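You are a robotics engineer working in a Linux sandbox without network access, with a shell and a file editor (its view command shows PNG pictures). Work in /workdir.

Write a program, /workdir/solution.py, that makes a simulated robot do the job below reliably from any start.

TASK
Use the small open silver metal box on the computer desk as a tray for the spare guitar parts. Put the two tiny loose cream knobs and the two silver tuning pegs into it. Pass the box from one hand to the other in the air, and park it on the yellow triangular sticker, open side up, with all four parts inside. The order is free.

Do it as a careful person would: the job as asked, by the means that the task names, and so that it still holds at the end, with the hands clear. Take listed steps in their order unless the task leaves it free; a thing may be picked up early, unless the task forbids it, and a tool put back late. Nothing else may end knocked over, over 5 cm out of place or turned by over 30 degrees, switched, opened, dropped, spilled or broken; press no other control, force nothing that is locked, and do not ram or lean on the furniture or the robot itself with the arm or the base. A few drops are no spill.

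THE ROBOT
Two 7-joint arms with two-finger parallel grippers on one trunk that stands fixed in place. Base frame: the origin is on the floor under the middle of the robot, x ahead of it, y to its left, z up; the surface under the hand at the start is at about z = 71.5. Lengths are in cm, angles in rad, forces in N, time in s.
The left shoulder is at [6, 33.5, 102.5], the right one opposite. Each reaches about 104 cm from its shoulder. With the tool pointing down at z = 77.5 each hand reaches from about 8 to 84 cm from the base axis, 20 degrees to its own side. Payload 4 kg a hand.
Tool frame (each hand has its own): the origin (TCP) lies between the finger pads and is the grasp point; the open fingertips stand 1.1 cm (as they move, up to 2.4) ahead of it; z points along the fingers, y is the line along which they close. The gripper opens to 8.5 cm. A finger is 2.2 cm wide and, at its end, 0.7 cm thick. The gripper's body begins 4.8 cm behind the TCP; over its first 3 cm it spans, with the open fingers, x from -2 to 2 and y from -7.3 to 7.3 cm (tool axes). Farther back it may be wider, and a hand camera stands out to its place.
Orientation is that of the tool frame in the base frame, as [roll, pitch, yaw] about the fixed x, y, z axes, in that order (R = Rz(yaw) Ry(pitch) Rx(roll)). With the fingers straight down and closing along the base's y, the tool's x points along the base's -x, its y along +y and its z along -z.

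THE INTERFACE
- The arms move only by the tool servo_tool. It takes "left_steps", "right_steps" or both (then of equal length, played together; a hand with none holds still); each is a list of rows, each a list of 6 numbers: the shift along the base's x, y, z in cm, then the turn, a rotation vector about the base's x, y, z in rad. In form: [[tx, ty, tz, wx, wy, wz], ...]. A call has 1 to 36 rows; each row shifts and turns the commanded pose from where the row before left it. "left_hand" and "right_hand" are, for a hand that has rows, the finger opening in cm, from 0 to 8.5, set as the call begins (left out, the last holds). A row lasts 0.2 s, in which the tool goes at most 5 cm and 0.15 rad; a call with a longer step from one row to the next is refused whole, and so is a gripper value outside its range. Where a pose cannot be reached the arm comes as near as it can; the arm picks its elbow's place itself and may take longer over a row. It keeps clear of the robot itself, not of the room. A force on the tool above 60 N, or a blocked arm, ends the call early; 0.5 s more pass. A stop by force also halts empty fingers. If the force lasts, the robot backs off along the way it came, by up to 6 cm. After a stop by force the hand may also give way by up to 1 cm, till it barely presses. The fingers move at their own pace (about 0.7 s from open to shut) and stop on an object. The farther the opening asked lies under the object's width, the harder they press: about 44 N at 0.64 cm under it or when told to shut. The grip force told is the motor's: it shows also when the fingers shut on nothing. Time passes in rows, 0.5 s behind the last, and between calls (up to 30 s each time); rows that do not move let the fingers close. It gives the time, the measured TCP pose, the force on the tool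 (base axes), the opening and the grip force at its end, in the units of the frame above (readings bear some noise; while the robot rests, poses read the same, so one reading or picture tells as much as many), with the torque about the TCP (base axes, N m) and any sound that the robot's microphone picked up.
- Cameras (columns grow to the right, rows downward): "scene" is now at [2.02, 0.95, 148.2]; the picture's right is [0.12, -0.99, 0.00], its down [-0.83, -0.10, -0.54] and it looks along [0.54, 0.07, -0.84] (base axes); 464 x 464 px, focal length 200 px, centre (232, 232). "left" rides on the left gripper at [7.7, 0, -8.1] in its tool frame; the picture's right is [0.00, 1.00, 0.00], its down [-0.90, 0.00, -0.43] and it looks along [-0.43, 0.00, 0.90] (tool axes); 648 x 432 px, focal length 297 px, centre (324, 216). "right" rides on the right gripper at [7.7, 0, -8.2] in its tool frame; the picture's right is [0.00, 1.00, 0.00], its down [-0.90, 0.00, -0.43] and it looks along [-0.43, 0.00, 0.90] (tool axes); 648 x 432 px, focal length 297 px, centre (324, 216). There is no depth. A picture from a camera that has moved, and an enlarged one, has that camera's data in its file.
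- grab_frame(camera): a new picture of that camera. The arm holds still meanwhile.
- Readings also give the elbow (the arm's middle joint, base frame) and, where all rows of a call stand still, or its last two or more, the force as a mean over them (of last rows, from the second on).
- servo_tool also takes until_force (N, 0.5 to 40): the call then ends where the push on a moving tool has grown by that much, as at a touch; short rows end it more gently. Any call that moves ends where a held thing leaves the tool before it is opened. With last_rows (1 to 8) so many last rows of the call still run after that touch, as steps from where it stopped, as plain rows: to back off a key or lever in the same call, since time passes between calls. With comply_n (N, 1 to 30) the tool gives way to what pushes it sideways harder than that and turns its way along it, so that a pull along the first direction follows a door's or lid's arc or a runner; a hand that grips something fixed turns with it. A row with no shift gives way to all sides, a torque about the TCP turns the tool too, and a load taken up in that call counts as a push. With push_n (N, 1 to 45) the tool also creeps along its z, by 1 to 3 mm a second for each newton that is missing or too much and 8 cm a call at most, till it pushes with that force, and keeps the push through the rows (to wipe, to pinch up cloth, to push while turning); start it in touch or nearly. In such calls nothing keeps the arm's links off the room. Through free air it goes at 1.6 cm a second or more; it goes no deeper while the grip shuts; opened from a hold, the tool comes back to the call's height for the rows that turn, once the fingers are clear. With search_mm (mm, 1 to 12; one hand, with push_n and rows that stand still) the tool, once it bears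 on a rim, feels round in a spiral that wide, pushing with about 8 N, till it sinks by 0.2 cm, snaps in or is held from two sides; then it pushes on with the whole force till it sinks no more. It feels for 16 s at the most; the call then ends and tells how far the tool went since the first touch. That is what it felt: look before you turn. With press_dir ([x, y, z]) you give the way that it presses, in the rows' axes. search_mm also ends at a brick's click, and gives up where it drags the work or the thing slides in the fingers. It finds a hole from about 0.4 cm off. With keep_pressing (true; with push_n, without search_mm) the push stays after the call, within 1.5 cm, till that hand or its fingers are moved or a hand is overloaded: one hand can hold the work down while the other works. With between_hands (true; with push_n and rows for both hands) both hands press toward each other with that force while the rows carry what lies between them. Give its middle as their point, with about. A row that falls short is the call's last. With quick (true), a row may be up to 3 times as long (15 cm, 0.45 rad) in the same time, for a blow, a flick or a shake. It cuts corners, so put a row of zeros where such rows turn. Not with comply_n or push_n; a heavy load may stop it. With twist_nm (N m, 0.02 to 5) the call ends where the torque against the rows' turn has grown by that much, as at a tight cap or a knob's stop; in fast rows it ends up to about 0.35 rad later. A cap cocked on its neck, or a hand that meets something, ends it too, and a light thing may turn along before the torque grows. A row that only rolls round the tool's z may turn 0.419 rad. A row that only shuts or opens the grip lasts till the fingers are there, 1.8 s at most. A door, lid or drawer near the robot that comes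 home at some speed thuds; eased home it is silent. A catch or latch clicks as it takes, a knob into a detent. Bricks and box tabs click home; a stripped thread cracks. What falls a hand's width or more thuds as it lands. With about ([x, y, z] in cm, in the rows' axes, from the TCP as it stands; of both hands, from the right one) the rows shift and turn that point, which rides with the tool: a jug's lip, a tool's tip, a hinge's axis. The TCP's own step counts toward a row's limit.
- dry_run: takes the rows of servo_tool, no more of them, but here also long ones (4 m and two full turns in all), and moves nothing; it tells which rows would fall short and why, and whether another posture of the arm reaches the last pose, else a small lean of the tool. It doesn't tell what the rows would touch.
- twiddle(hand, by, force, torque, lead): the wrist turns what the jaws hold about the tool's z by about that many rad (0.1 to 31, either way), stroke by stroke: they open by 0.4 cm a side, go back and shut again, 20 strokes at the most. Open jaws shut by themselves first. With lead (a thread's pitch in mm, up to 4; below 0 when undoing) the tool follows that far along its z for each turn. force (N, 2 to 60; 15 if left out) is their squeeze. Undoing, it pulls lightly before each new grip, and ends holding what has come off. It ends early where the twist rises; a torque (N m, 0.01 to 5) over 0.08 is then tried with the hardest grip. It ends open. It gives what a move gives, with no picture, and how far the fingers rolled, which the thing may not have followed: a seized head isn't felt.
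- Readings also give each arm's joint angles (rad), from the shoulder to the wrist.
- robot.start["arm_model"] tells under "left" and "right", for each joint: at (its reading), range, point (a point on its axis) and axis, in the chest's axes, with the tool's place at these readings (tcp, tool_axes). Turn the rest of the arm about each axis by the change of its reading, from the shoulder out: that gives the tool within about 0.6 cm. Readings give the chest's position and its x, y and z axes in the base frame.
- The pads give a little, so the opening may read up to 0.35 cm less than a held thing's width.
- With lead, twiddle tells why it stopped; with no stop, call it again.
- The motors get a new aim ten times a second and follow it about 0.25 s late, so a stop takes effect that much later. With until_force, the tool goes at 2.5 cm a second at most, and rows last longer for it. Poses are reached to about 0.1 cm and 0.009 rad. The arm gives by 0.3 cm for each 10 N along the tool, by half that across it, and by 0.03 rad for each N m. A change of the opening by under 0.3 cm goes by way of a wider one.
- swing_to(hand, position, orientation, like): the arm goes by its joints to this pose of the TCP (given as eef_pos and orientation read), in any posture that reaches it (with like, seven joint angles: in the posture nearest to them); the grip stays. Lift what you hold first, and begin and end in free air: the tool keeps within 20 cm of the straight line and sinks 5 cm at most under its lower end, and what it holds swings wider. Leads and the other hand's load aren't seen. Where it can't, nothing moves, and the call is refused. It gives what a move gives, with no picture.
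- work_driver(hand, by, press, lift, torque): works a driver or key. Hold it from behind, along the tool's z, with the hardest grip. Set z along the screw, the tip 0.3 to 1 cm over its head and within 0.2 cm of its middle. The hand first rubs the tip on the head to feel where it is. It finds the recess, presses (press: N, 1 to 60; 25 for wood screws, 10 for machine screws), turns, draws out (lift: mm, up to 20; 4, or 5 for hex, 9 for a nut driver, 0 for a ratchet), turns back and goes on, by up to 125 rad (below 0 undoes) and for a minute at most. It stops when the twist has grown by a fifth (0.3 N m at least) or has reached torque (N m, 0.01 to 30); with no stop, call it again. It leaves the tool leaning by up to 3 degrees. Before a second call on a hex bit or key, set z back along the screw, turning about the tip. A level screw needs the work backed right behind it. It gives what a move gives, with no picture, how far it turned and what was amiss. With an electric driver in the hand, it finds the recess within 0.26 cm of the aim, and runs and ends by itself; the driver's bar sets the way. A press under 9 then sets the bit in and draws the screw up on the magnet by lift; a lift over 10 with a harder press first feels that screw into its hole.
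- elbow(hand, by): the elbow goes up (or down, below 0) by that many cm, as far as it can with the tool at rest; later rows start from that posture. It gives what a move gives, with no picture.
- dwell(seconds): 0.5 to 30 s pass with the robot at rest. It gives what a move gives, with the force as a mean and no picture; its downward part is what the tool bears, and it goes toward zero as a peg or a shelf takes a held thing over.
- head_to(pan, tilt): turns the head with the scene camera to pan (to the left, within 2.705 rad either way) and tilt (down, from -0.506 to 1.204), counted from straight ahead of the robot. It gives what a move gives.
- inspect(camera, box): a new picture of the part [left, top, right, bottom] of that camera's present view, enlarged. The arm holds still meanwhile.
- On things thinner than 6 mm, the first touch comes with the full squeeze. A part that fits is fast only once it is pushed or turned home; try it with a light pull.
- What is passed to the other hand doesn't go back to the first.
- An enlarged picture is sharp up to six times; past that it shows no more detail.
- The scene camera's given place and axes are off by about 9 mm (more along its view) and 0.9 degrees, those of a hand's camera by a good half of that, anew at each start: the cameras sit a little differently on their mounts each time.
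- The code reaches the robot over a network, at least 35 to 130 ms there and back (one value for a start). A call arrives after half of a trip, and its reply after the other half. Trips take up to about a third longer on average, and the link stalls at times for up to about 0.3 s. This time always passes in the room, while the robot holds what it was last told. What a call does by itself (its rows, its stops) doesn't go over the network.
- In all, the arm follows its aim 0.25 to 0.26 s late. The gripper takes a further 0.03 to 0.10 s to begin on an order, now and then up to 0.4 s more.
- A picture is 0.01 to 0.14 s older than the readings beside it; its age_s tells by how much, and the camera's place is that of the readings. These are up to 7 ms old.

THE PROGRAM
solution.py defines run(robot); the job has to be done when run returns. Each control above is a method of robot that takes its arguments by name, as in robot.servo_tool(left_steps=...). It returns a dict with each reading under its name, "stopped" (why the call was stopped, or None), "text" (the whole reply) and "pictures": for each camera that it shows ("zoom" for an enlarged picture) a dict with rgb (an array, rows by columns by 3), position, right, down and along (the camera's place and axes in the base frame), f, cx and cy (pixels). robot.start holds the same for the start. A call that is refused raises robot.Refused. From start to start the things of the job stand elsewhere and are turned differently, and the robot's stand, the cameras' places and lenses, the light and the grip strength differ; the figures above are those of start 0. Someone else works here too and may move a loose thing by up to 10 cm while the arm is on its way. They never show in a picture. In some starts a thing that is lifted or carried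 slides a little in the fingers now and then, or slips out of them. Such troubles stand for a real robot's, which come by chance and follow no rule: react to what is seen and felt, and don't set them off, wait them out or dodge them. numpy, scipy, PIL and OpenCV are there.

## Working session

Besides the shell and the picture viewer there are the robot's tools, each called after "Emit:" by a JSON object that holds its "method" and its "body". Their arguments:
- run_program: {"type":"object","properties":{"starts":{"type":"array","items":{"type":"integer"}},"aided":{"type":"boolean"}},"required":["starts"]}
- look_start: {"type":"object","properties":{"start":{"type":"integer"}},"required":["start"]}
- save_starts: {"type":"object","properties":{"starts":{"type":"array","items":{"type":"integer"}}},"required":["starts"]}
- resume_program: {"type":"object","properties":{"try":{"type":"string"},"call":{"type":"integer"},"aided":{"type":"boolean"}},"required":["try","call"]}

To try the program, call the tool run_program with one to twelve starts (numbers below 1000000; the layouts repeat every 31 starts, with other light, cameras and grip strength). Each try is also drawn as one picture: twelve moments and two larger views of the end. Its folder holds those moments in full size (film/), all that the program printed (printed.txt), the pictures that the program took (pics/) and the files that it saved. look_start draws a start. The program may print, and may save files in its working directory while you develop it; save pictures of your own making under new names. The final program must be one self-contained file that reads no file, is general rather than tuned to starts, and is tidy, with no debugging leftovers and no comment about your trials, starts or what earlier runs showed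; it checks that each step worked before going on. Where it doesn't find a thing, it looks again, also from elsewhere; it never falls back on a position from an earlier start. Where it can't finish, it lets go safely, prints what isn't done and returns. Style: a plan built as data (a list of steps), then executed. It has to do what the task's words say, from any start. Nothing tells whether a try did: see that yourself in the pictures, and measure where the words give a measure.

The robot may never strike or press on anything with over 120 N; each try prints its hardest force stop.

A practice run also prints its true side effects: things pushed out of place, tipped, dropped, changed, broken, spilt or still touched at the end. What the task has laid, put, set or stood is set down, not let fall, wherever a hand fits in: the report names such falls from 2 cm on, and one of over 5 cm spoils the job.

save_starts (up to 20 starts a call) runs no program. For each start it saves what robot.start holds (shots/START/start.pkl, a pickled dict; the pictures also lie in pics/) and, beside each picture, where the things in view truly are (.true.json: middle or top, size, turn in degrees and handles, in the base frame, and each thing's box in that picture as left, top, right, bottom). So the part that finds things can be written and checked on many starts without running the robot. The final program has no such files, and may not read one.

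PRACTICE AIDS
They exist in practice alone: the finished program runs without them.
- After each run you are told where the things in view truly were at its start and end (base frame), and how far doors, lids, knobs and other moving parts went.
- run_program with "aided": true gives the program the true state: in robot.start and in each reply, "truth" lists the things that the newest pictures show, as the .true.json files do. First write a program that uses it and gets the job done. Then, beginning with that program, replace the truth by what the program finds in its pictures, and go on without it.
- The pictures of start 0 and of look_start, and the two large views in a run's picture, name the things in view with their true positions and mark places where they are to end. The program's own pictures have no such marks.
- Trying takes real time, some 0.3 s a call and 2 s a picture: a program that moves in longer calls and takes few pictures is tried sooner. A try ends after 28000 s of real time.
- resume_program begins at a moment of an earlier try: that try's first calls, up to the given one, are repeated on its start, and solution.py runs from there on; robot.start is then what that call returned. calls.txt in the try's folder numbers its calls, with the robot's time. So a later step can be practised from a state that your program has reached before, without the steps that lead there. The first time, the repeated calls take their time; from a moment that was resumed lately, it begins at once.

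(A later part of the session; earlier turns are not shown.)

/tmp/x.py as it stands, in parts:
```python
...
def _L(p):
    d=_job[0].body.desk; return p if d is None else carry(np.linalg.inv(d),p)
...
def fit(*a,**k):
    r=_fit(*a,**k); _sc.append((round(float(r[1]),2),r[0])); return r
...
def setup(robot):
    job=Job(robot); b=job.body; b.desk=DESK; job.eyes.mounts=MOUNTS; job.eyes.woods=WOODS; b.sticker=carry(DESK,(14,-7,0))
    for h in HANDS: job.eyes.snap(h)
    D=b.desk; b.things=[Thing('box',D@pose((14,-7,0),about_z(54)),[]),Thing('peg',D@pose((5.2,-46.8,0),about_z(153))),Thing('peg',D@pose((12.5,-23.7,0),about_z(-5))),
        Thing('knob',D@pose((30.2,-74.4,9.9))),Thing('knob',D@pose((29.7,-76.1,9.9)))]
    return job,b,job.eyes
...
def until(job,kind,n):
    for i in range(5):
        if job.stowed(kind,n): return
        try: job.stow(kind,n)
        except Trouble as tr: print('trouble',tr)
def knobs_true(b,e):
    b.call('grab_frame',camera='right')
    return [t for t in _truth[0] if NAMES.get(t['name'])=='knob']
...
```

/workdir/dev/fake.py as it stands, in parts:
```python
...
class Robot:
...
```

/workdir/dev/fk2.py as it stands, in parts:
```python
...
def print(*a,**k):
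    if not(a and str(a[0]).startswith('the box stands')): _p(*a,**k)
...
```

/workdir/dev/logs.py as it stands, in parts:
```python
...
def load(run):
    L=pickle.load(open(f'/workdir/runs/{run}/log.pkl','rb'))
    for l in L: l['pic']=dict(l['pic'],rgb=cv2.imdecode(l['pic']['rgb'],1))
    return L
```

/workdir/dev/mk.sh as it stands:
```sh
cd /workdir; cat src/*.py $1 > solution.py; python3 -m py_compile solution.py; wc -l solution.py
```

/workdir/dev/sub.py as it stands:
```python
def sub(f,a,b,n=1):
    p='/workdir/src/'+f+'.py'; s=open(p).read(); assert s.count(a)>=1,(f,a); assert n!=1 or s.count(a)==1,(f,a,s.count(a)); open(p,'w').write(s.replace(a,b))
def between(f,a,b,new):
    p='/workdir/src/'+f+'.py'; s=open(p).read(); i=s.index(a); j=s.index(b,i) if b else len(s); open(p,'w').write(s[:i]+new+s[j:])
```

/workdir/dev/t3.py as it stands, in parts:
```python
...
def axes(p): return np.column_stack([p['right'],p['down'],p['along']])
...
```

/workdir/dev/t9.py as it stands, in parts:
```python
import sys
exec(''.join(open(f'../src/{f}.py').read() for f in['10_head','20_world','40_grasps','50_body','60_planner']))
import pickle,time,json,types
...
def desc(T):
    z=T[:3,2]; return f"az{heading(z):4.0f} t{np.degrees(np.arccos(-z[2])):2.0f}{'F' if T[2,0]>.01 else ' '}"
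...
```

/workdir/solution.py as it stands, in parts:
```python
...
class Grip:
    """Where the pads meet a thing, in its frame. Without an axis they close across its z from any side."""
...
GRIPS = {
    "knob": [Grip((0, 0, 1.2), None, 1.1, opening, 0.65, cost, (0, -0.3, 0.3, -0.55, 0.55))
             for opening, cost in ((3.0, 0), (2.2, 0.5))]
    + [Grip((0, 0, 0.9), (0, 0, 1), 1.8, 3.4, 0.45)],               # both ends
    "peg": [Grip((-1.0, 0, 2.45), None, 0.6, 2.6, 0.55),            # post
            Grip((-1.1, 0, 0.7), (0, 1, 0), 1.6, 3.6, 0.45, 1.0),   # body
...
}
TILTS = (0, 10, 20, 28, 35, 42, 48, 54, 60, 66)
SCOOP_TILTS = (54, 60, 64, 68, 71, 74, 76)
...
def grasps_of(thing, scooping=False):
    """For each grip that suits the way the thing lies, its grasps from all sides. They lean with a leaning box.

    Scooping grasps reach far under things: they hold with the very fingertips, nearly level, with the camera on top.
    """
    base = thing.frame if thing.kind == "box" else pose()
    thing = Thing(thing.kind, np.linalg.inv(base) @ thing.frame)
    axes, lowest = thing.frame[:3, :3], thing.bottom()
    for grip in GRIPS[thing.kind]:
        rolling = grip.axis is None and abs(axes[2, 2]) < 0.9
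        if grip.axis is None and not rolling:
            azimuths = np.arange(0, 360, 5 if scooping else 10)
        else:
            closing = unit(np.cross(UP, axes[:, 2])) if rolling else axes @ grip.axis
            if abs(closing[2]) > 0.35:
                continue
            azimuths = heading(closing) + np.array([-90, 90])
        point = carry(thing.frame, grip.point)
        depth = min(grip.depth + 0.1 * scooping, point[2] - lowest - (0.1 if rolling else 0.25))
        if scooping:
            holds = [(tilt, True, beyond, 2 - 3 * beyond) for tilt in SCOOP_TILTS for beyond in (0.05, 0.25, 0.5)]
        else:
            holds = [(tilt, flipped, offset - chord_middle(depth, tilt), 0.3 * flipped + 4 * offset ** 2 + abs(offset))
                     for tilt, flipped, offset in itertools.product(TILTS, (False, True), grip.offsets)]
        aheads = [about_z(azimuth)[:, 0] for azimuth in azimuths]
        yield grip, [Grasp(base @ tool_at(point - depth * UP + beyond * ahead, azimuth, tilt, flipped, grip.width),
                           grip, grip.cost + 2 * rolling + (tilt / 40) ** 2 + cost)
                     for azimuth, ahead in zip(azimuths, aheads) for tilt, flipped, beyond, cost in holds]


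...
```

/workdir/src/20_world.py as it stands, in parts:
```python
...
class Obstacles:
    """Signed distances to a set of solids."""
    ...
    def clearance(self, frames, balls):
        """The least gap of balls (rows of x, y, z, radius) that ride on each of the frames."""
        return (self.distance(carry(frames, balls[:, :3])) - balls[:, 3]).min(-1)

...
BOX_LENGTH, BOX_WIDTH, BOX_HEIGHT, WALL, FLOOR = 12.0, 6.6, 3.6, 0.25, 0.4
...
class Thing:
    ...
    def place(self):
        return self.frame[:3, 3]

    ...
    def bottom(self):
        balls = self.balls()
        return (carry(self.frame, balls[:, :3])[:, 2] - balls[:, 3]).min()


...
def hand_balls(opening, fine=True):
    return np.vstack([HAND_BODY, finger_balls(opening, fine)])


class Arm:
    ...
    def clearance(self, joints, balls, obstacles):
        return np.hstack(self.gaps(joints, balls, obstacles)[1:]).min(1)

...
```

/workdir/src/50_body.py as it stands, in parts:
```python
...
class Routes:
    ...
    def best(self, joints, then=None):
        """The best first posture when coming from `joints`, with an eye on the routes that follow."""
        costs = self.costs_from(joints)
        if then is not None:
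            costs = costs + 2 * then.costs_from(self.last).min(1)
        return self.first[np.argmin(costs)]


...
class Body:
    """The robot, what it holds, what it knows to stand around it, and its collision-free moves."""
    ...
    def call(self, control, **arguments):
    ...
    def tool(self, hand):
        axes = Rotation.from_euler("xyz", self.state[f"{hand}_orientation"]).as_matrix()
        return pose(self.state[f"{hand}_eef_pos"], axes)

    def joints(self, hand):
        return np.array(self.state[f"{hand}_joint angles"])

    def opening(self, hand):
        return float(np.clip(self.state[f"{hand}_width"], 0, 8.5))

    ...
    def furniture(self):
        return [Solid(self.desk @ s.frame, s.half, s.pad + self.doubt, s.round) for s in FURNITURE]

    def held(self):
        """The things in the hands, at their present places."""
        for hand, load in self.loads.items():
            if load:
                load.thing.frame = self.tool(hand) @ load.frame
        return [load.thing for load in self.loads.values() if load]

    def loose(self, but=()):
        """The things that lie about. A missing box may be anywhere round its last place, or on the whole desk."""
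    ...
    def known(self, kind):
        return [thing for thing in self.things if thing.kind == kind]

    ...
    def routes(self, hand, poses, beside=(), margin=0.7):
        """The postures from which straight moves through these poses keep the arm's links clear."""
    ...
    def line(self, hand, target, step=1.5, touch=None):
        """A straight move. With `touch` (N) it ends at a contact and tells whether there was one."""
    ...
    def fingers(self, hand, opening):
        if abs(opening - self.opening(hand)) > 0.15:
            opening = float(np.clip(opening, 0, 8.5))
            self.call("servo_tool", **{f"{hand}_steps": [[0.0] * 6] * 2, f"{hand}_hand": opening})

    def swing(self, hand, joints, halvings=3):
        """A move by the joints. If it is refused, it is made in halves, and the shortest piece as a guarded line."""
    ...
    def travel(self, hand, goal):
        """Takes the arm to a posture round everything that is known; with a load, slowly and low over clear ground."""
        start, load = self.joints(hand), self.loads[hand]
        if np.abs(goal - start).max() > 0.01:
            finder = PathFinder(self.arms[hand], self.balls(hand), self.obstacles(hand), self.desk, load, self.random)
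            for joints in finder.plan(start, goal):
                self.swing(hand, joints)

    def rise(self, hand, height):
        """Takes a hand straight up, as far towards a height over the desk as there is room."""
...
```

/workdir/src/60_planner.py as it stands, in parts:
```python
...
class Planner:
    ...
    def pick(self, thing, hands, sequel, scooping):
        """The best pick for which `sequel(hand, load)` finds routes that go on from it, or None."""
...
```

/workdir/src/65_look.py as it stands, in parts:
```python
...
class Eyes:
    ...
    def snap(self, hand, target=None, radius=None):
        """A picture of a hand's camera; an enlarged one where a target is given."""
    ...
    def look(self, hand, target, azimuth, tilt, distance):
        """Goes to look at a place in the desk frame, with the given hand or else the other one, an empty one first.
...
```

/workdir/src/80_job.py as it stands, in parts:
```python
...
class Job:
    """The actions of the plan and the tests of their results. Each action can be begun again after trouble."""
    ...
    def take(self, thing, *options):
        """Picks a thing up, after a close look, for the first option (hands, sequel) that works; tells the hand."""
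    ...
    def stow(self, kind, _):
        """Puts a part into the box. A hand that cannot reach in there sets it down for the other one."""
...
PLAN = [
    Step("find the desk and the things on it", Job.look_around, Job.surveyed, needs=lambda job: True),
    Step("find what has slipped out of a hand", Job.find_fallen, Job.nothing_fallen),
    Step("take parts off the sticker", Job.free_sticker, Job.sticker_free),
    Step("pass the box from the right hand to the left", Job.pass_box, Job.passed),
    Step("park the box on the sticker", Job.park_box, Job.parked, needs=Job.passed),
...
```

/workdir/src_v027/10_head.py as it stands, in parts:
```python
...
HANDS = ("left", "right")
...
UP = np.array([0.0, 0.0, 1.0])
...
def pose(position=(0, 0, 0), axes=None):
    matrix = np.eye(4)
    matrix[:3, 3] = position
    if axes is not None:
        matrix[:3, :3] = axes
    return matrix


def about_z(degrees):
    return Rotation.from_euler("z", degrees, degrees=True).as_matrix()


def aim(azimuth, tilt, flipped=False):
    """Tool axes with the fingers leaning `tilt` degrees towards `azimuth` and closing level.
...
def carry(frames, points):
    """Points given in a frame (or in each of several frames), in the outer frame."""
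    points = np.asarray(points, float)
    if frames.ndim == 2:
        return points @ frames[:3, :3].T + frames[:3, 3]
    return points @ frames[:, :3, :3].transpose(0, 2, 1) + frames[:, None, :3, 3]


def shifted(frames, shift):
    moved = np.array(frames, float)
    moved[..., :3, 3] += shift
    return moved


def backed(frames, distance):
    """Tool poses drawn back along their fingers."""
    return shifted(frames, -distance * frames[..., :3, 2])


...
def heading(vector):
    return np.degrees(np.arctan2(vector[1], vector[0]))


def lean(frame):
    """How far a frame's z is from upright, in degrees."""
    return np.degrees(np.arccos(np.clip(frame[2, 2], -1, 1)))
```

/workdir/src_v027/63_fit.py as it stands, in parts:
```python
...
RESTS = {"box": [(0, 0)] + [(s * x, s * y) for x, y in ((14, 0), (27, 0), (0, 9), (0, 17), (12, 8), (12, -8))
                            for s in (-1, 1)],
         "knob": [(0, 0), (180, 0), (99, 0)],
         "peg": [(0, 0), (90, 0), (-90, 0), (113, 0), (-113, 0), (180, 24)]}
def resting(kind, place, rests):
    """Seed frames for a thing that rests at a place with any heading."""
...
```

```bash
sleep 150; tail -n 4 /tmp/d1 /tmp/d2; cd /workdir/dev; cat > /tmp/t.py <<'EOF'
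exec(open('fk2.py').read().split("if __name__")[0])
Body.travel=lambda s,h,g:s.swing(h,g); VB=False; Robot.set=_set; Job.let_go=_lg
T0=0; r=Robot(19); job=Job(r); b=job.body
for st in PLAN[:5]:
    while not st.done(job): st.action(job)
far=min(b.known('peg'),key=lambda t:t.place[1]); b.things.remove(far); keep=copy.deepcopy(b.things); st=dict(r.st)
for C in ([('knob',3.83,.17,0),('knob',1.5,0,0),('peg',-1.97,-.48,160)],[('knob',3.83,.17,0),('knob',0.5,0,0),('peg',-2.5,0,0)],[('knob',3,1,0),('knob',-3,-1,0),('peg',0,0,45)]):
    b.things=copy.deepcopy(keep); r.st=b.state=dict(st)
    b.contents=[Thing(k,pose((x,y,FLOOR),about_z(a))) for k,x,y,a in C]; t=time.process_time(); job.stow('peg',2); p=b.contents[-1]
    print(len(b.contents),p.place,heading(p.frame[:3,0]),lean(p.frame),(b.tool('left')[2,3]-71.5-5).round(1),f'{time.process_time()-t:.0f}s',flush=True)
EOF
OMP_NUM_THREADS=1 python3 /tmp/t.py
```

```text
==> /tmp/d1 <==
20 k(3.9,0.0)l8 k(1.8,-0.0)l0 p(-3.3,-0.0)y102l0 p(-0.6,0.0)y98l0 n75 cpu40
22 k(-3.9,-0.0)l8 k(-1.8,-0.0)l0 p(3.9,0.0)y97l2 p(1.2,-0.0)y96l0 n73 cpu75
24 k(3.9,0.0)l8 k(1.8,0.0)l0 p(-3.7,-0.1)y88l5 p(-0.6,0.0)y101l0 n74 cpu40
26 k(3.9,0.0)l8 k(1.8,0.0)l0 p(-3.8,-0.0)y94l7 p(-1.2,-0.0)y87l0 n73 cpu38

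==> /tmp/d2 <==
23 k(3.9,0.0)l8 k(1.8,-0.0)l0 p(-3.3,0.0)y73l0 p(-0.7,-0.1)y77l8 n77 cpu53
25 k(3.9,0.0)l8 k(1.8,0.0)l0 p(-3.0,0.0)y90l0 p(-0.3,-0.1)y92l8 n75 cpu40
27 k(3.9,0.0)l8 k(1.8,0.0)l0 p(-3.3,0.0)y91l0 p(-0.6,-0.0)y91l0 n74 cpu37
29 k(3.9,0.0)l8 k(1.8,-0.0)l0 p(-3.3,0.0)y73l0 p(-0.5,0.1)y80l8 n76 cpu36
4 [-1.6  0.9  1.5] 16.65092539569341 34.99999999999996 6.8 45s
4 [ 2.2 -0.2  0.9] 93.62191810394259 14.999999999999897 5.4 33s
4 [-2.9  1.4  0.6] -166.37040993994964 9.999999999999792 5.3 33s
```

```bash
cd /workdir/dev; cat > ln.py <<'EOF'
exec(open('fk2.py').read().split("if __name__")[0])
Body.travel=lambda s,h,g:s.swing(h,g); VB=False; Robot.set=_set; Job.let_go=_lg
T0=0; r=Robot(int(sys.argv[1])); job=Job(r); b=job.body
for st in PLAN[:5]:
    while not st.done(job): st.action(job)
b.things=[t for t in b.things if t.kind=='box']; rg=np.random.default_rng(int(sys.argv[1]))
for p in [(26,-68,8.5),(23,-61,8.5),(27,-62,0),(24,-63,0),(21,-62,0),(19,-60,0),(19,-57.5,0),(16,-58,0),(12,-54,0),(16.5,-50,0),(16.5,-45,0),(13,-44,0),(16.3,-40,0),(12,-39,0),(16,-34,0),(16,-20,0)]:
    o=''
    for rest in [(0,0),(99,0),(99,0)]:
        S=resting('knob',carry(b.desk,p),[rest]); k=Thing('knob',S[rg.integers(len(S))]); b.things.append(k); t=time.process_time()
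        pk=next(filter(None,(job.planner.pick(k,HANDS,s,sc) for sc in(0,1) for s in(job.planner.drop,job.planner.aside))),None); b.things.pop()
        o+=f" | {pk.hand[0]} {desc(pk.way_in[-1])} w{pk.grip.width}" if pk else ' | NONE'; o+=f' {time.process_time()-t:.0f}s'
    print(p,o,flush=True)
EOF
export OMP_NUM_THREADS=1; timeout 560 python3 ln.py 0 > /tmp/d1 2>&1 & timeout 560 python3 ln.py 9 > /tmp/d2 2>&1; wait; cat /tmp/d1 /tmp/d2; cat pre38.py x3.py x4.py | cut -c1-220
```

```text
(26, -68, 8.5)  | r az -80 t20  w1.1 8s | r az -60 t20  w1.8 2s | r az  45 t20F w1.8 0s
(23, -61, 8.5)  | r az  70 t20  w1.1 8s | r az   0 t10F w1.8 3s | r az -90 t28  w1.8 4s
(27, -62, 0)  | NONE 3s | NONE 0s | NONE 0s
(24, -63, 0)  | NONE 3s | NONE 0s | NONE 0s
(21, -62, 0)  | l az  10 t48  w1.1 3s | NONE 0s | l az  15 t48  w1.1 1s
(19, -60, 0)  | l az   0 t48  w1.1 5s | NONE 0s | NONE 0s
(19, -57.5, 0)  | l az  20 t48  w1.1 3s | NONE 0s | NONE 0s
(16, -58, 0)  | l az  20 t42  w1.1 6s | l az -15 t48  w1.8 0s | l az -15 t48  w1.1 0s
(12, -54, 0)  | l az   0 t42  w1.1 5s | l az  45 t42  w1.8 1s | l az  15 t42  w1.8 1s
(16.5, -50, 0)  | l az   0 t 0  w1.1 14s | r az-165 t20  w1.8 1s | NONE 0s
(16.5, -45, 0)  | l az 180 t10  w1.1 8s | l az 180 t10  w1.1 1s | l az-165 t10  w1.1 3s
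(13, -44, 0)  | r az 150 t28  w1.1 10s | l az-120 t35  w1.8 1s | r az-180 t28  w1.8 1s
(16.3, -40, 0)  | l az 180 t10  w1.1 5s | NONE 0s | l az-150 t20  w1.1 1s
(12, -39, 0)  | l az -90 t35  w1.1 7s | l az-165 t28  w1.8 1s | l az -90 t35  w1.1 2s
(16, -34, 0)  | l az 180 t10  w1.1 8s | l az-180 t10  w1.1 2s | l az 165 t10  w1.1 4s
(16, -20, 0)  | l az   0 t 0  w1.1 7s | l az  30 t42  w1.1 2s | NONE 0s
(26, -68, 8.5)  | r az -90 t28  w1.1 12s | r az -30 t28F w1.8 1s | l az -60 t20  w1.8 2s
(23, -61, 8.5)  | l az -60 t10  w1.1 9s | l az -15 t10F w1.8 1s | l az -90 t20  w1.8 3s
(27, -62, 0)  | NONE 3s | NONE 0s | NONE 0s
(24, -63, 0)  | NONE 3s | NONE 0s | NONE 0s
(21, -62, 0)  | l az  10 t48  w1.1 2s | NONE 0s | NONE 0s
(19, -60, 0)  | l az  10 t48  w1.1 2s | NONE 0s | NONE 0s
(19, -57.5, 0)  | l az  20 t48  w1.1 1s | NONE 0s | l az  30 t48  w1.1 0s
(16, -58, 0)  | l az 180 t10  w1.1 3s | l az -15 t48  w1.1 0s | NONE 0s
(12, -54, 0)  | l az-160 t20  w1.1 4s | l az   0 t42  w1.8 0s | l az   0 t42  w1.8 0s
(16.5, -50, 0)  | l az 170 t10  w1.1 4s | l az-165 t20  w1.1 1s | NONE 0s
(16.5, -45, 0)  | l az 180 t10  w1.1 3s | l az 165 t20  w1.1 1s | NONE 0s
(13, -44, 0)  | r az 150 t28  w1.1 5s | r az 135 t28  w1.8 1s | l az-165 t28  w1.8 0s
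(16.3, -40, 0)  | l az 180 t10  w1.1 2s | l az 150 t20  w1.1 1s | l az-180 t10  w1.8 1s
(12, -39, 0)  | l az-140 t28  w1.1 3s | l az-135 t28  w1.8 0s | l az -75 t35  w1.8 1s
(16, -34, 0)  | l az 180 t10  w1.1 3s | NONE 0s | r az -15 t42  w1.8 0s
(16, -20, 0)  | l az   0 t 0  w1.1 4s | NONE 0s | l az-180 t20  w1.1 3s
DESK=np.array([[0.9999939076577904, 0.003490651415223735, 0.0, 40.05712805242274], [-0.003490651415223735, 0.9999939076577904, 0.0, 40.12765105592236], [0.0, 0.0, 1.0, 71.50186698346457], [0.0, 0.0, 0.0, 1.0]])
MOUNTS={h:np.array(v) for h,v in {'left': [0.05529265177913632, -0.17606425791426833, 0.738904752790169, -0.002100042758002433, 0.0031790565765765252, 0.008814321197682582], 'right': [-0.4979393058662896, 0.1837375150801
WOODS={'left': 0.8937758505344391, 'right': 0.8969798292982039}
def setup(robot):
    job=Job(robot); b=job.body; b.desk=DESK; job.eyes.mounts=MOUNTS; job.eyes.woods=WOODS; b.sticker=carry(DESK,(14,-7,0))
    for h in HANDS: job.eyes.snap(h)
    D=b.desk; b.things=[Thing('box',D@pose((14,-7,0),about_z(54)),[]),Thing('peg',D@pose((5.2,-46.8,0),about_z(153))),Thing('peg',D@pose((12.5,-23.7,0),about_z(-5))),
        Thing('knob',D@pose((30.2,-74.4,9.9))),Thing('knob',D@pose((29.7,-76.1,9.9)))]
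    return job,b,job.eyes
def tell(job,kind):
    for t in _truth[0] or []:
        if NAMES.get(t['name'])==kind: print('  truth',kind,_L(np.array(t['centre'])),t['tilt'],t['yaw'])
def fetch(job,kind,thing=None):
    for i in range(4):
        try:
            if job.holder(kind): return job.holder(kind)
            t=thing if thing in job.body.things and (thing.views or job.eyes.confirm(thing)) else job.eyes.search(kind)
            thing=t; tell(job,kind)
            return job.take(t,(HANDS,job.planner.drop),(HANDS,job.planner.aside))
        except Trouble as tr: print('trouble',tr); tell(job,kind)
def drops(job,kind,thing,spots):
    b=job.body
    for x,y,h in spots:
        hand=fetch(job,kind,thing)
        if not hand: print('GAVE UP'); return
        try:
            load=b.loads[hand]; thing=load.thing
            r,_,T=job.planner.stand(hand,load,carry(b.desk,ground([(x,y,0)])[0]+h*UP))
            if T is None: print('no spot',x,y); continue
            b.rest(OTHER[hand]); b.travel(hand,r.best(b.joints(hand))); b.line(hand,T)
            job.let_go(hand,3.5); b.lose(thing); b.lost=b.lost[-1:]; b.call('dwell',seconds=1); print('dropped',kind,x,y,h)
        except Trouble as tr: print('trouble',tr)
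    return fetch(job,kind,thing)
def until(job,kind,n):
    for i in range(5):
        if job.stowed(kind,n): return
        try: job.stow(kind,n)
        except Trouble as tr: print('trouble',tr)
def knobs_true(b,e):
    b.call('grab_frame',camera='right')
    return [t for t in _truth[0] if NAMES.get(t['name'])=='knob']
def goto(b,H,poses):
    r=b.routes(H,poses)
    if not len(r): return False
    b.travel(H,r.best(b.joints(H))); return True
def series(job,c,trials,spot=(9.5,-30,0)):
    b,e=job.body,job.eyes; H='right'; spot=carry(b.desk,spot); c=carry(b.desk,c); up=True
    for h,tip in trials:
        try:
            p=c*(1,1,0)+b.desk[2,3]*UP
            if up: k=Thing('knob',pose(p))
            else:
                e.snap(H); k,_=fit([e.snap(H,c,4)],'knob',resting('knob',p,RESTS['knob'][1:]),0.6)
            b.things.append(k)
            def seq(hand,load):
                best=None
                for az in (-60,-90,-30,-120,0,-150):
                  for fl in (0,1):
                    for t in range(0,76,2):
                        A=aim(az,t,fl); tp=np.degrees(np.arccos(np.clip(A[2]@load.frame[:3,2],-1,1)))
                        if abs(tp-tip)<2.5:
                            S=pose(spot-A@load.frame[:3,3],A); S=shifted(S,UP*(spot[2]+h-Thing('knob',S@load.frame).bottom()))
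                            if Obstacles(b.furniture()+b.loose(but=[k])).clearance(S[None],hand_balls(3))[0]>.3:
                                r=b.routes(hand,[shifted(S,2*UP),S,backed(S,7)])
                                if len(r): return r,0,S
                return (),np.inf,None
            job.take(k,([H],seq)); load=b.loads[H]; r,_,S=seq(H,load); note=''
            try:
                b.travel(H,r.best(b.joints(H))); b.line(H,S,step=1); b.held(); b.loads[H]=None; b.things.remove(k)
            except Trouble as tr: note=f'{tr} at h{k.bottom()-spot[2]:.1f} tip{lean(k.frame):.0f}'
            b.fingers(H,3); q=carry(k.frame,0.9*UP); b.lost=[]
            b.line(H,backed(b.tool(H),7),step=3); b.call('dwell',seconds=4)
            t=min(knobs_true(b,e),key=lambda t:np.linalg.norm(t['centre']-q),default=None)
            if t is None or np.linalg.norm((t['centre']-q)[:2])>3 or t['tilt']>20:
                e.look(H,_L(spot if t is None else np.array(t['centre'])),-30,5,26)
                t=min(knobs_true(b,e),key=lambda t:np.linalg.norm(t['centre']-q),default=None)
            if t is None: print('drop',h,tip,'not in view',note); break
            print('drop',h,tip,f"moved {np.linalg.norm((t['centre']-q)[:2]):.1f}",'tilt',t['tilt'],note)
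            c=np.array(t['centre']); up=t['tilt']<20
        except Trouble as tr:
            print('trouble',h,tip,tr); b.lost=[]; b.things=[t for t in b.things if t is not k]
            if b.loads[H]: break
```

```bash
cd /workdir; cat > /tmp/e.py <<'EOF'
exec(open('/workdir/dev/sub.py').read())
sub('40_grasps','''TILTS = (0, 10, 20''','''ASKEW = Grip((0, 0, 0.85), None, 1.75, 3.0, 0.45, 2.5, (0, -0.3, 0.3))      # for a lying knob, from any side
TILTS = (0, 10, 20''')
sub('40_grasps','''    for grip in GRIPS[thing.kind]:
        rolling = grip.axis is None and abs(axes[2, 2]) < 0.9
        if grip.axis is None and not rolling:''','''    lying = abs(axes[2, 2]) < 0.9
    for grip in GRIPS[thing.kind] + ([ASKEW] if lying and thing.kind == "knob" else []):
        rolling = grip.axis is None and lying
        if grip is ASKEW or grip.axis is None and not lying:''')
EOF
python3 /tmp/e.py; ls runs | tail -16 | head -5; cat runs/026*/printed.txt | head; tail -12 runs/026*/solution.py
```

```text
023_start136
024_start38
025_start38
026_start38
027_start137
drop 2.5 0 moved 7.2 tilt 0 
drop 3 0 moved 0.6 tilt 0 
drop 4 0 moved 1.9 tilt 0 
drop 5.5 0 moved 3.3 tilt 45 the knob slipped out of the right hand at h5.5 tip2
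drop 1 32 moved 1.0 tilt 100 
drop 1.5 32 moved 0.3 tilt 0 
drop 2 32 moved 6.1 tilt 100 the knob slipped out of the right hand at h3.1 tip26
drop 3 32 moved 7.3 tilt 0 
drop 1 32 moved 2.8 tilt 100 
trouble 1.5 32 no way to take the knob
            c=np.array(t['centre']); up=t['tilt']<20
        except Trouble as tr:
            print('trouble',h,tip,tr); b.lost=[]; b.things=[t for t in b.things if t is not k]
            if b.loads[H]: break
def _run(robot):
    job,b,e=setup(robot); job.has_passed=True
    A,B=(10.96,-32.99,0),(13.1,-56.7,0)
    b.things=b.things[:3]+[Thing('knob',b.desk@pose(B))]
    b.line('right',backed(b.tool('right'),5))
    b.things.append(Thing('knob',b.desk@pose(A))); until(job,'peg',1); b.things=[t for t in b.things if t.kind!='knob' or t.place[1]<0]
    e.look('right',np.array(A),-30,5,26)
    series(job,np.array(A)+.9*UP,[(2.5,0),(3,0),(4,0),(5.5,0)]+[(1,32),(1.5,32),(2,32),(3,32)]*7)
```

```bash
cd /workdir; cat > /tmp/r.py <<'EOF'
_go=grasps_of; WANT=[None]
def grasps_of(thing,scooping=False):
    for g,gs in _go(thing,scooping):
        if WANT[0] is None or thing.kind!='knob' or lean(thing.frame)<30: yield g,gs
        elif g is ASKEW:
            yield g,[x for x in gs if abs(np.degrees(np.arcsin(min(1,abs(x.tool[:3,1]@thing.frame[:3,2]))))-WANT[0][0])<6 and abs(np.degrees(np.arccos(-x.tool[2,2]))-WANT[0][1])<1]
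def _run(robot):
    job,b,e=setup(robot); job.has_passed=True; H='right'
    A,B=(10.96,-32.99,0),(13.1,-56.7,0)
    b.things=b.things[:3]+[Thing('knob',b.desk@pose(B))]
    b.line('right',backed(b.tool('right'),5))
    b.things.append(Thing('knob',b.desk@pose(A))); until(job,'peg',1); b.things=[t for t in b.things if t.kind!='knob' or t.place[1]<0]
    e.look('right',np.array(A),-30,5,26); spot=carry(b.desk,(9,-24,0)); c=carry(b.desk,np.array(A)+.9*UP); up=True
    trials=[(30,0),(45,0),(60,0),(20,28),(40,28),(65,28),(25,48),(45,48),(70,48),(35,42)]
    for _ in range(16):
        if not trials: break
        try:
            p=c*(1,1,0)+b.desk[2,3]*UP
            if up: k=Thing('knob',pose(p)); WANT[0]=None
            else: e.snap(H); k,_=fit([e.snap(H,c,4)],'knob',resting('knob',p,RESTS['knob'][2:]),0.6); WANT[0]=trials.pop(0)
            b.things.append(k)
            def seq(hand,load):
                for az in(-30,-60,0,-90):
                  for fl in(0,1):
                    for t in range(0,76,2):
                        A=aim(az,t,fl); tp=np.degrees(np.arccos(np.clip(A[2]@load.up,-1,1)))
                        if abs(tp-50*up)<2.5:
                            S=pose(spot-A@load.frame[:3,3],A); S=shifted(S,UP*(spot[2]+.4-Thing('knob',S@load.frame).bottom()))
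                            S=shifted(S,UP*max(0,.35-Obstacles(b.furniture()[:1]).clearance(S[None],hand_balls(3))[0]))
                            if Obstacles(b.furniture()+b.loose(but=[k])).clearance(S[None],hand_balls(3))[0]>.3:
                                r=b.routes(hand,[shifted(S,2*UP),S,backed(S,7)])
                                if len(r): return r,0,S
                return (),np.inf,None
            job.take(k,([H],seq)); load=b.loads[H]; r,_,S=seq(H,load); w=[load.width,b.opening(H)]
            b.travel(H,r.best(b.joints(H))); b.call('dwell',seconds=10); w.append(b.opening(H)); b.line(H,S,step=1); b.held(); b.loads[H]=None; b.things.remove(k)
            print('take',WANT[0],w)
            b.fingers(H,3); b.line(H,backed(b.tool(H),7),step=3); b.call('dwell',seconds=3)
        except Trouble as tr:
            print('trouble',WANT[0],tr); b.things=[t for t in b.things if t is not k]
            if b.loads[H]: break
            b.rise(H,10)
        b.lost=[]; e.look(H,_L(spot),-30,5,26)
        t=min(knobs_true(b,e),key=lambda t:np.linalg.norm(t['centre']-spot)); c=np.array(t['centre']); up=t['tilt']<20
EOF
cat dev/pre38.py dev/trace.py dev/x3.py dev/x4.py /tmp/r.py > /tmp/x.py; sh dev/mk.sh /tmp/x.py; cd dev; export OMP_NUM_THREADS=1; sed -i 's/\[(0,0),(99,0),(99,0)\]/[(99,0),(99,0),(99,0)]/' ln.py; (python3 ln.py 0 > /tmp/d1 2>&1 &)
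```

```text
2479 solution.py
```

Emit:
{"method": "resume_program", "body": {"try": "024_start38", "call": 176, "aided": true}}

```text
start 38: the program crashed; ended at 607 s after 95 calls; force stops 0; side effects: none; picture: runs/028_start38/film.png
truly, at the start (base frame, cm): spare guitar knob middle [70.3, -34.4, 82.3], turned -90.0 degrees; open pedal shell middle [46.3, 1.9, 73.3], turned 98.0 degrees; spare guitar knob middle [69.8, -36.0, 82.3], turned -90.0 degrees; spare tuning peg middle [44.3, 18.7, 73.0], turned 14.0 degrees; spare tuning peg middle [45.2, -6.8, 73.0], turned 153.0 degrees; triangle sticker middle [55.1, 33.2, 71.5], turned -90.0 degrees; wireless microphone middle [48.2, -0.4, 91.1], turned -90.0 degrees; alt key middle [61.1, 21.3, 73.6], slid to -0.0 (shut 0.0, open 0.3); function key middle [61.0, 23.6, 73.6], slid to -0.0 (shut 0.0, open 0.3); control key middle [60.9, 25.9, 73.6], slid to -0.0 (shut 0.0, open 0.3); letter z key middle [62.9, 22.1, 73.7], slid to -0.0 (shut 0.0, open 0.3); letter x key middle [62.9, 20.3, 73.7], slid to -0.0 (shut 0.0, open 0.3); shift key middle [62.8, 25.0, 73.7], slid to -0.0 (shut 0.0, open 0.3); letter c key middle [63.0, 18.4, 73.7], slid to -0.0 (shut 0.0, open 0.3); space key middle [61.3, 14.5, 73.5], slid to -0.0 (shut 0.0, open 0.3); letter v key middle [63.1, 16.6, 73.7], slid to -0.0 (shut 0.0, open 0.3)
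truly, at the end (base frame, cm): spare guitar knob middle [49.8, 16.5, 72.1], turned -56.0 degrees; open pedal shell middle [53.9, 33.1, 73.4], turned 144.0 degrees; spare guitar knob middle [52.3, -17.4, 72.4], turned -161.0 degrees; spare tuning peg middle [52.1, 30.2, 73.5], turned -39.0 degrees; spare tuning peg middle [45.2, -6.8, 73.0], turned 153.0 degrees; triangle sticker middle [55.1, 33.2, 71.5], turned -90.0 degrees; wireless microphone middle [48.2, -0.4, 91.1], turned -90.0 degrees; alt key middle [61.1, 21.3, 73.6], slid to -0.0 (shut 0.0, open 0.3); function key middle [61.0, 23.6, 73.6], slid to -0.0 (shut 0.0, open 0.3); space key middle [61.3, 14.5, 73.5], slid to -0.0 (shut 0.0, open 0.3); control key middle [60.9, 25.9, 73.6], slid to -0.0 (shut 0.0, open 0.3); letter c key middle [63.0, 18.4, 73.7], slid to -0.0 (shut 0.0, open 0.3); letter x key middle [62.9, 20.3, 73.7], slid to -0.0 (shut 0.0, open 0.3); letter v key middle [63.1, 16.6, 73.7], slid to -0.0 (shut 0.0, open 0.3); letter z key middle [62.9, 22.1, 73.7], slid to -0.0 (shut 0.0, open 0.3); letter b key middle [63.2, 14.8, 73.7], slid to -0.0 (shut 0.0, open 0.3)
truly, parts that move: alt key slides from 0 (shut) to 3 (open) mm: -0 at the start, -0 to -0 on the way, -0 at the end; function key slides from 0 (shut) to 3 (open) mm: -0 at the start, -0 to -0 on the way, -0 at the end; control key slides from 0 (shut) to 3 (open) mm: -0 at the start, -0 to -0 on the way, -0 at the end; letter z key slides from 0 (shut) to 3 (open) mm: -0 at the start, -0 to -0 on the way, -0 at the end; letter x key slides from 0 (shut) to 3 (open) mm: -0 at the start, -0 to -0 on the way, -0 at the end; shift key slides from 0 (shut) to 3 (open) mm: -0 at the start, -0 to -0 on the way, -0 at the end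; letter c key slides from 0 (shut) to 3 (open) mm: -0 at the start, -0 to -0 on the way, -0 at the end; space key slides from 0 (shut) to 3 (open) mm: -0 at the start, -0 to -0 on the way, -0 at the end
trouble None the knob slipped out of the right hand
take (30, 0) [1.48, 1.48, 1.48]
take (45, 0) [1.99, 1.99, 1.99]
cpu 32 sim 606.0
Traceback (most recent call last):
  File "solution.py", line 2354, in run
    try: _run(robot)
         ~~~~^^^^^^^
  File "solution.py", line 2470, in _run
    job.take(k,([H],seq)); load=b.loads[H]; r,_,S=seq(H,load); w=[load.width,b.opening(H)]
    ~~~~~~~~^^^^^^^^^^^^^
  File "solution.py", line 2071, in take
    pick = next(filter(None, picks), None)
  File "solution.py", line 2070, in <genexpr>
    picks = (self.planner.pick(thing, *option, scooping) for scooping in (False, True) for option in options)
             ~~~~~~~~~~~~~~~~~^^^^^^^^^^^^^^^^^^^^^^^^^^
  File "solution.py", line 1164, in pick
    for grasp in self.clear_grasps(thing, scooping):
                 ~~~~~~~~~~~~~~~~~^^^^^^^^^^^^^^^^^
  File "solution.py", line 1098, in clear_grasps
    kept = np.flatnonzero(np.any([arm.reaches(tools) for arm in body.arms.values()], 0))
                                  ~~~~~~~~~~~^^^^^^^
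  File "solution.py", line 397, in reaches
    span = np.linalg.norm(targets[..., :3, 3] - self.wrist * targets[..., :3, 2] - self.shoulder, axis=-1)
                          ~~~~~~~^^^^^^^^^^^^
IndexError: too many indices for array: array is 1-dimensional, but 2 were indexed
```

```bash
cd /workdir; sed -i 's/<6 and abs/<8 and abs/; s/trials=\[(30,0),(45,0),(60,0),/trials=[(60,0),/' /tmp/r.py; python3 - <<'EOF'
s=open('/tmp/r.py').read()
s=s.replace("            yield g,[x for x in gs if","            o=[x for x in gs if").replace("-WANT[0][1])<1]\n","-WANT[0][1])<1]\n            if o: yield g,o\n").replace("np.arccos(-x.tool[2,2])","np.arccos(min(1,-x.tool[2,2]))")
open('/tmp/r.py','w').write(s)
EOF
cat dev/pre38.py dev/trace.py dev/x3.py dev/x4.py /tmp/r.py > /tmp/x.py; sh dev/mk.sh /tmp/x.py; cat /tmp/d1; sed -n '/^def grasps_of/,/point = carry/p' src/40_grasps.py | tail -16
```

```text
2480 solution.py
(26, -68, 8.5)  | r az -60 t20  w1.8 3s | r az  45 t20F w1.8 1s | r az   0 t20F w1.8 1s
(23, -61, 8.5)  | r az -90 t28  w1.8 4s | l az -75 t20  w1.8 3s | r az   0 t10F w1.8 5s
(27, -62, 0)  | NONE 2s | NONE 2s | NONE 2s
(24, -63, 0)  | NONE 2s | NONE 2s | NONE 2s
(21, -62, 0)  | l az  20 t54F w1.75 1s | r az  30 t60F w1.8 1s | r az  30 t66F w1.75 1s
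(19, -60, 0)  | l az   0 t48  w1.75 3s | l az   0 t48  w1.75 2s | l az  15 t48  w1.8 1s
(19, -57.5, 0)  | NONE 2s | NONE 2s | l az  30 t60F w1.75 1s
(16, -58, 0)  | l az  15 t42  w1.1 2s | l az  10 t42  w1.75 2s | l az   0 t48  w1.8 1s
(12, -54, 0)  | l az-135 t35  w1.1 8s | l az  30 t35  w1.1 4s | l az  15 t42  w1.8 1s
(16.5, -50, 0)  | l az   0 t 0  w1.8 1s | l az   0 t 0  w1.75 3s | l az   0 t 0  w1.75 2s
(16.5, -45, 0)  | l az-150 t20  w1.1 2s | l az 180 t10  w1.75 1s | l az 170 t10  w1.75 1s
(13, -44, 0)  | l az-150 t28  w1.1 2s | r az-180 t28  w1.8 2s | r az 180 t28  w1.8 2s
(16.3, -40, 0)  | l az-165 t20  w1.8 1s | l az 180 t10  w1.75 5s | l az 180 t10  w1.75 3s
(12, -39, 0)  | r az -30 t48  w1.8 3s | r az -45 t42  w1.8 2s | l az -90 t35  w1.1 4s
(16, -34, 0)  | l az-180 t10  w1.8 2s | l az-170 t10  w1.75 2s | l az-180 t10  w1.8 1s
(16, -20, 0)  | l az   0 t10  w1.75 3s | l az 180 t20  w1.8 2s | l az   0 t10  w1.75 3s
    Scooping grasps reach far under things: they hold with the very fingertips, nearly level, with the camera on top.
    """
    base = thing.frame if thing.kind == "box" else pose()
    thing = Thing(thing.kind, np.linalg.inv(base) @ thing.frame)
    axes, lowest = thing.frame[:3, :3], thing.bottom()
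    lying = abs(axes[2, 2]) < 0.9
    for grip in GRIPS[thing.kind] + ([ASKEW] if lying and thing.kind == "knob" else []):
        rolling = grip.axis is None and lying
        if grip is ASKEW or grip.axis is None and not lying:
            azimuths = np.arange(0, 360, 5 if scooping else 10)
        else:
            closing = unit(np.cross(UP, axes[:, 2])) if rolling else axes @ grip.axis
            if abs(closing[2]) > 0.35:
                continue
            azimuths = heading(closing) + np.array([-90, 90])
        point = carry(thing.frame, grip.point)
```

Emit:
{"method": "resume_program", "body": {"try": "024_start38", "call": 176, "aided": true}}

```text
start 38: the program ran to its end; ended at 1286 s after 332 calls; force stops 0; side effects: amp knob on the floor; picture: runs/029_start38/film.png
truly, at the start (base frame, cm): spare guitar knob middle [70.3, -34.4, 82.3], turned -90.0 degrees; open pedal shell middle [46.3, 1.9, 73.3], turned 98.0 degrees; spare guitar knob middle [69.8, -36.0, 82.3], turned -90.0 degrees; spare tuning peg middle [44.3, 18.7, 73.0], turned 14.0 degrees; spare tuning peg middle [45.2, -6.8, 73.0], turned 153.0 degrees; triangle sticker middle [55.1, 33.2, 71.5], turned -90.0 degrees; wireless microphone middle [48.2, -0.4, 91.1], turned -90.0 degrees; alt key middle [61.1, 21.3, 73.6], slid to -0.0 (shut 0.0, open 0.3); function key middle [61.0, 23.6, 73.6], slid to -0.0 (shut 0.0, open 0.3); control key middle [60.9, 25.9, 73.6], slid to -0.0 (shut 0.0, open 0.3); letter z key middle [62.9, 22.1, 73.7], slid to -0.0 (shut 0.0, open 0.3); letter x key middle [62.9, 20.3, 73.7], slid to -0.0 (shut 0.0, open 0.3); shift key middle [62.8, 25.0, 73.7], slid to -0.0 (shut 0.0, open 0.3); letter c key middle [63.0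, 18.4, 73.7], slid to -0.0 (shut 0.0, open 0.3); space key middle [61.3, 14.5, 73.5], slid to -0.0 (shut 0.0, open 0.3); letter v key middle [63.1, 16.6, 73.7], slid to -0.0 (shut 0.0, open 0.3)
truly, at the end (base frame, cm): spare guitar knob middle [29.3, 10.4, 0.6], turned 160.0 degrees; open pedal shell middle [53.9, 33.1, 73.4], turned 144.0 degrees; spare guitar knob middle [51.4, 14.4, 72.1], turned -9.0 degrees; spare tuning peg middle [52.1, 30.3, 73.5], turned -40.0 degrees; spare tuning peg middle [45.2, -6.8, 73.0], turned 153.0 degrees; triangle sticker middle [55.1, 33.2, 71.5], turned -90.0 degrees; wireless microphone middle [48.2, -0.4, 91.1], turned -90.0 degrees; alt key middle [61.1, 21.3, 73.6], slid to -0.0 (shut 0.0, open 0.3); function key middle [61.0, 23.6, 73.6], slid to -0.0 (shut 0.0, open 0.3); space key middle [61.3, 14.5, 73.5], slid to -0.0 (shut 0.0, open 0.3); control key middle [60.9, 25.9, 73.6], slid to -0.0 (shut 0.0, open 0.3); letter c key middle [63.0, 18.4, 73.7], slid to -0.0 (shut 0.0, open 0.3); letter x key middle [62.9, 20.3, 73.7], slid to -0.0 (shut 0.0, open 0.3); letter v key middle [63.1, 16.6, 73.7], slid to -0.0 (shut 0.0, open 0.3); letter z key middle [62.9, 22.1, 73.7], slid to -0.0 (shut 0.0, open 0.3); letter b key middle [63.2, 14.8, 73.7], slid to -0.0 (shut 0.0, open 0.3)
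truly, parts that move: alt key slides from 0 (shut) to 3 (open) mm: -0 at the start, -0 to -0 on the way, -0 at the end; function key slides from 0 (shut) to 3 (open) mm: -0 at the start, -0 to -0 on the way, -0 at the end; control key slides from 0 (shut) to 3 (open) mm: -0 at the start, -0 to -0 on the way, -0 at the end; letter z key slides from 0 (shut) to 3 (open) mm: -0 at the start, -0 to -0 on the way, -0 at the end; letter x key slides from 0 (shut) to 3 (open) mm: -0 at the start, -0 to -0 on the way, -0 at the end; shift key slides from 0 (shut) to 3 (open) mm: -0 at the start, -0 to -0 on the way, -0 at the end; letter c key slides from 0 (shut) to 3 (open) mm: -0 at the start, -0 to -0 on the way, -0 at the end; space key slides from 0 (shut) to 3 (open) mm: -0 at the start, -0 to -0 on the way, -0 at the end
take None [1.03, 1.03, 1.03]
take None [1.03, 1.03, 1.03]
take None [1.03, 1.03, 1.03]
trouble None the knob slipped out of the right hand
take (60, 0) [2.05, 2.05, 2.05]
trouble (20, 28) the right hand shut to 1.10 cm at the knob
trouble (40, 28) no way to take the knob
trouble (65, 28) the right hand fell short of its aim (None)
trouble (25, 48) the knob slipped out of the right hand
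trouble None the knob slipped out of the right hand
take None [1.05, 1.05, 1.05]
take None [1.02, 1.02, 1.02]
take None [1.04, 1.04, 1.04]
take None [1.03, 1.03, 1.03]
take None [1.05, 1.05, 1.05]
trouble None the knob slipped out of the right hand
cpu 141 sim 1286.1
```

```bash
cd /workdir; grep -v '^    #' runs/029_start38/trace.txt | cut -c1-220 | head -150
```

```text
  check #14 [1.06, 1.06, 1.06] box True [14.   -6.97  0.  ] err[ 0.14  0.01 -0.1 ] yaw1 lean0/0 0s
  check #17 [0.74, 0.73, 0.73] peg True [ 12.57 -23.75   0.  ] err[0.05 0.03 0.  ] yaw-1 lean0/0 0s
  check #20 [0.86, 0.86, 0.79] peg True [ 12.56 -23.74   0.  ] err[0.03 0.05 0.  ] yaw-0 lean0/0 0s
  check #28 [1.06, 1.06, 1.04] box True [13.99 -6.94  0.  ] err[ 0.12  0.04 -0.1 ] yaw1 lean0/0 0s
  check_stowed #33 [0.51] peg seen=True [-3.23  0.03  0.41] err[ 0.03  0.21 -0.09] yaw-0 lean0/0 0s
  check #34 [1.07, 1.07, 1.04] box True [14.01 -6.9   0.  ] err[ 0.14  0.08 -0.1 ] yaw1 lean0/0 0s
  check #43 [1.01, 1.03, 1.01] knob True [ 10.99 -32.97   0.  ] err[0.04 0.01 0.  ] lean0/0 0s
take None [1.03, 1.03, 1.03]
  check #62 [1.15, 1.15, 1.15] knob True [  9.53 -24.22   0.  ] err[ 0.1  -0.02  0.  ] lean0/0 0s
take None [1.03, 1.03, 1.03]
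  check #81 [1.13, 1.16, 1.16] knob True [  9.43 -24.3    0.  ] err[ 0.1  -0.01  0.  ] lean0/0 0s
take None [1.03, 1.03, 1.03]
  check #100 [1.14, 1.15, 1.15] knob True [  9.52 -24.34   0.  ] err[ 0.09 -0.04  0.  ] lean0/0 0s
trouble None the knob slipped out of the right hand
  check #119 [1.14, 1.14, 1.14] knob True [ 11.9  -25.     0.79] err[ 0.   -0.04  0.05] lean99/101 0s
take (60, 0) [2.05, 2.05, 2.05]
  check #138 [1.03, 1.03, 1.04] knob True [  9.07 -23.8    0.79] err[ 0.04 -0.05  0.05] lean99/100 0s
trouble (20, 28) the right hand shut to 1.10 cm at the knob
trouble (40, 28) no way to take the knob
  check #159 [1.2, 1.2, 1.2] knob True [  8.64 -23.52   0.79] err[ 0.06 -0.04  0.05] lean99/100 0s
trouble (65, 28) the right hand fell short of its aim (None)
  check #175 [0.89, 0.89, 0.89] knob True [ 10.02 -23.15   0.79] err[ 0.2  -0.02  0.05] lean99/100 0s
trouble (25, 48) the knob slipped out of the right hand
  check #194 [] knob None [ 12.44 -57.48   0.  ] err[0. 0. 0.] lean0/0 0s
trouble None the knob slipped out of the right hand
  check #216 [1.12, 1.14, 1.14] knob True [  4.15 -54.34   0.  ] err[ 0.12 -0.03  0.  ] lean0/0 0s
take None [1.05, 1.05, 1.05]
  check #242 [1.16, 1.16, 1.16] knob True [  9.7  -24.38   0.  ] err[0.08 0.02 0.  ] lean0/0 0s
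take None [1.02, 1.02, 1.02]
  check #261 [1.15, 1.15, 1.15] knob True [  9.59 -24.25   0.  ] err[ 0.06 -0.05  0.  ] lean0/0 0s
take None [1.04, 1.04, 1.04]
  check #280 [1.15, 1.15, 1.15] knob True [  9.46 -24.18   0.  ] err[0.04 0.02 0.  ] lean0/0 0s
take None [1.03, 1.03, 1.03]
  check #299 [1.13, 1.13, 1.15] knob True [  9.38 -24.24   0.  ] err[ 0.05 -0.05  0.  ] lean0/0 0s
take None [1.05, 1.05, 1.05]
  check #318 [1.15, 1.15, 1.17] knob True [  9.53 -24.22   0.  ] err[ 0.1  -0.02  0.  ] lean0/0 0s
trouble None the knob slipped out of the right hand
cpu 141 sim 1286.1
```

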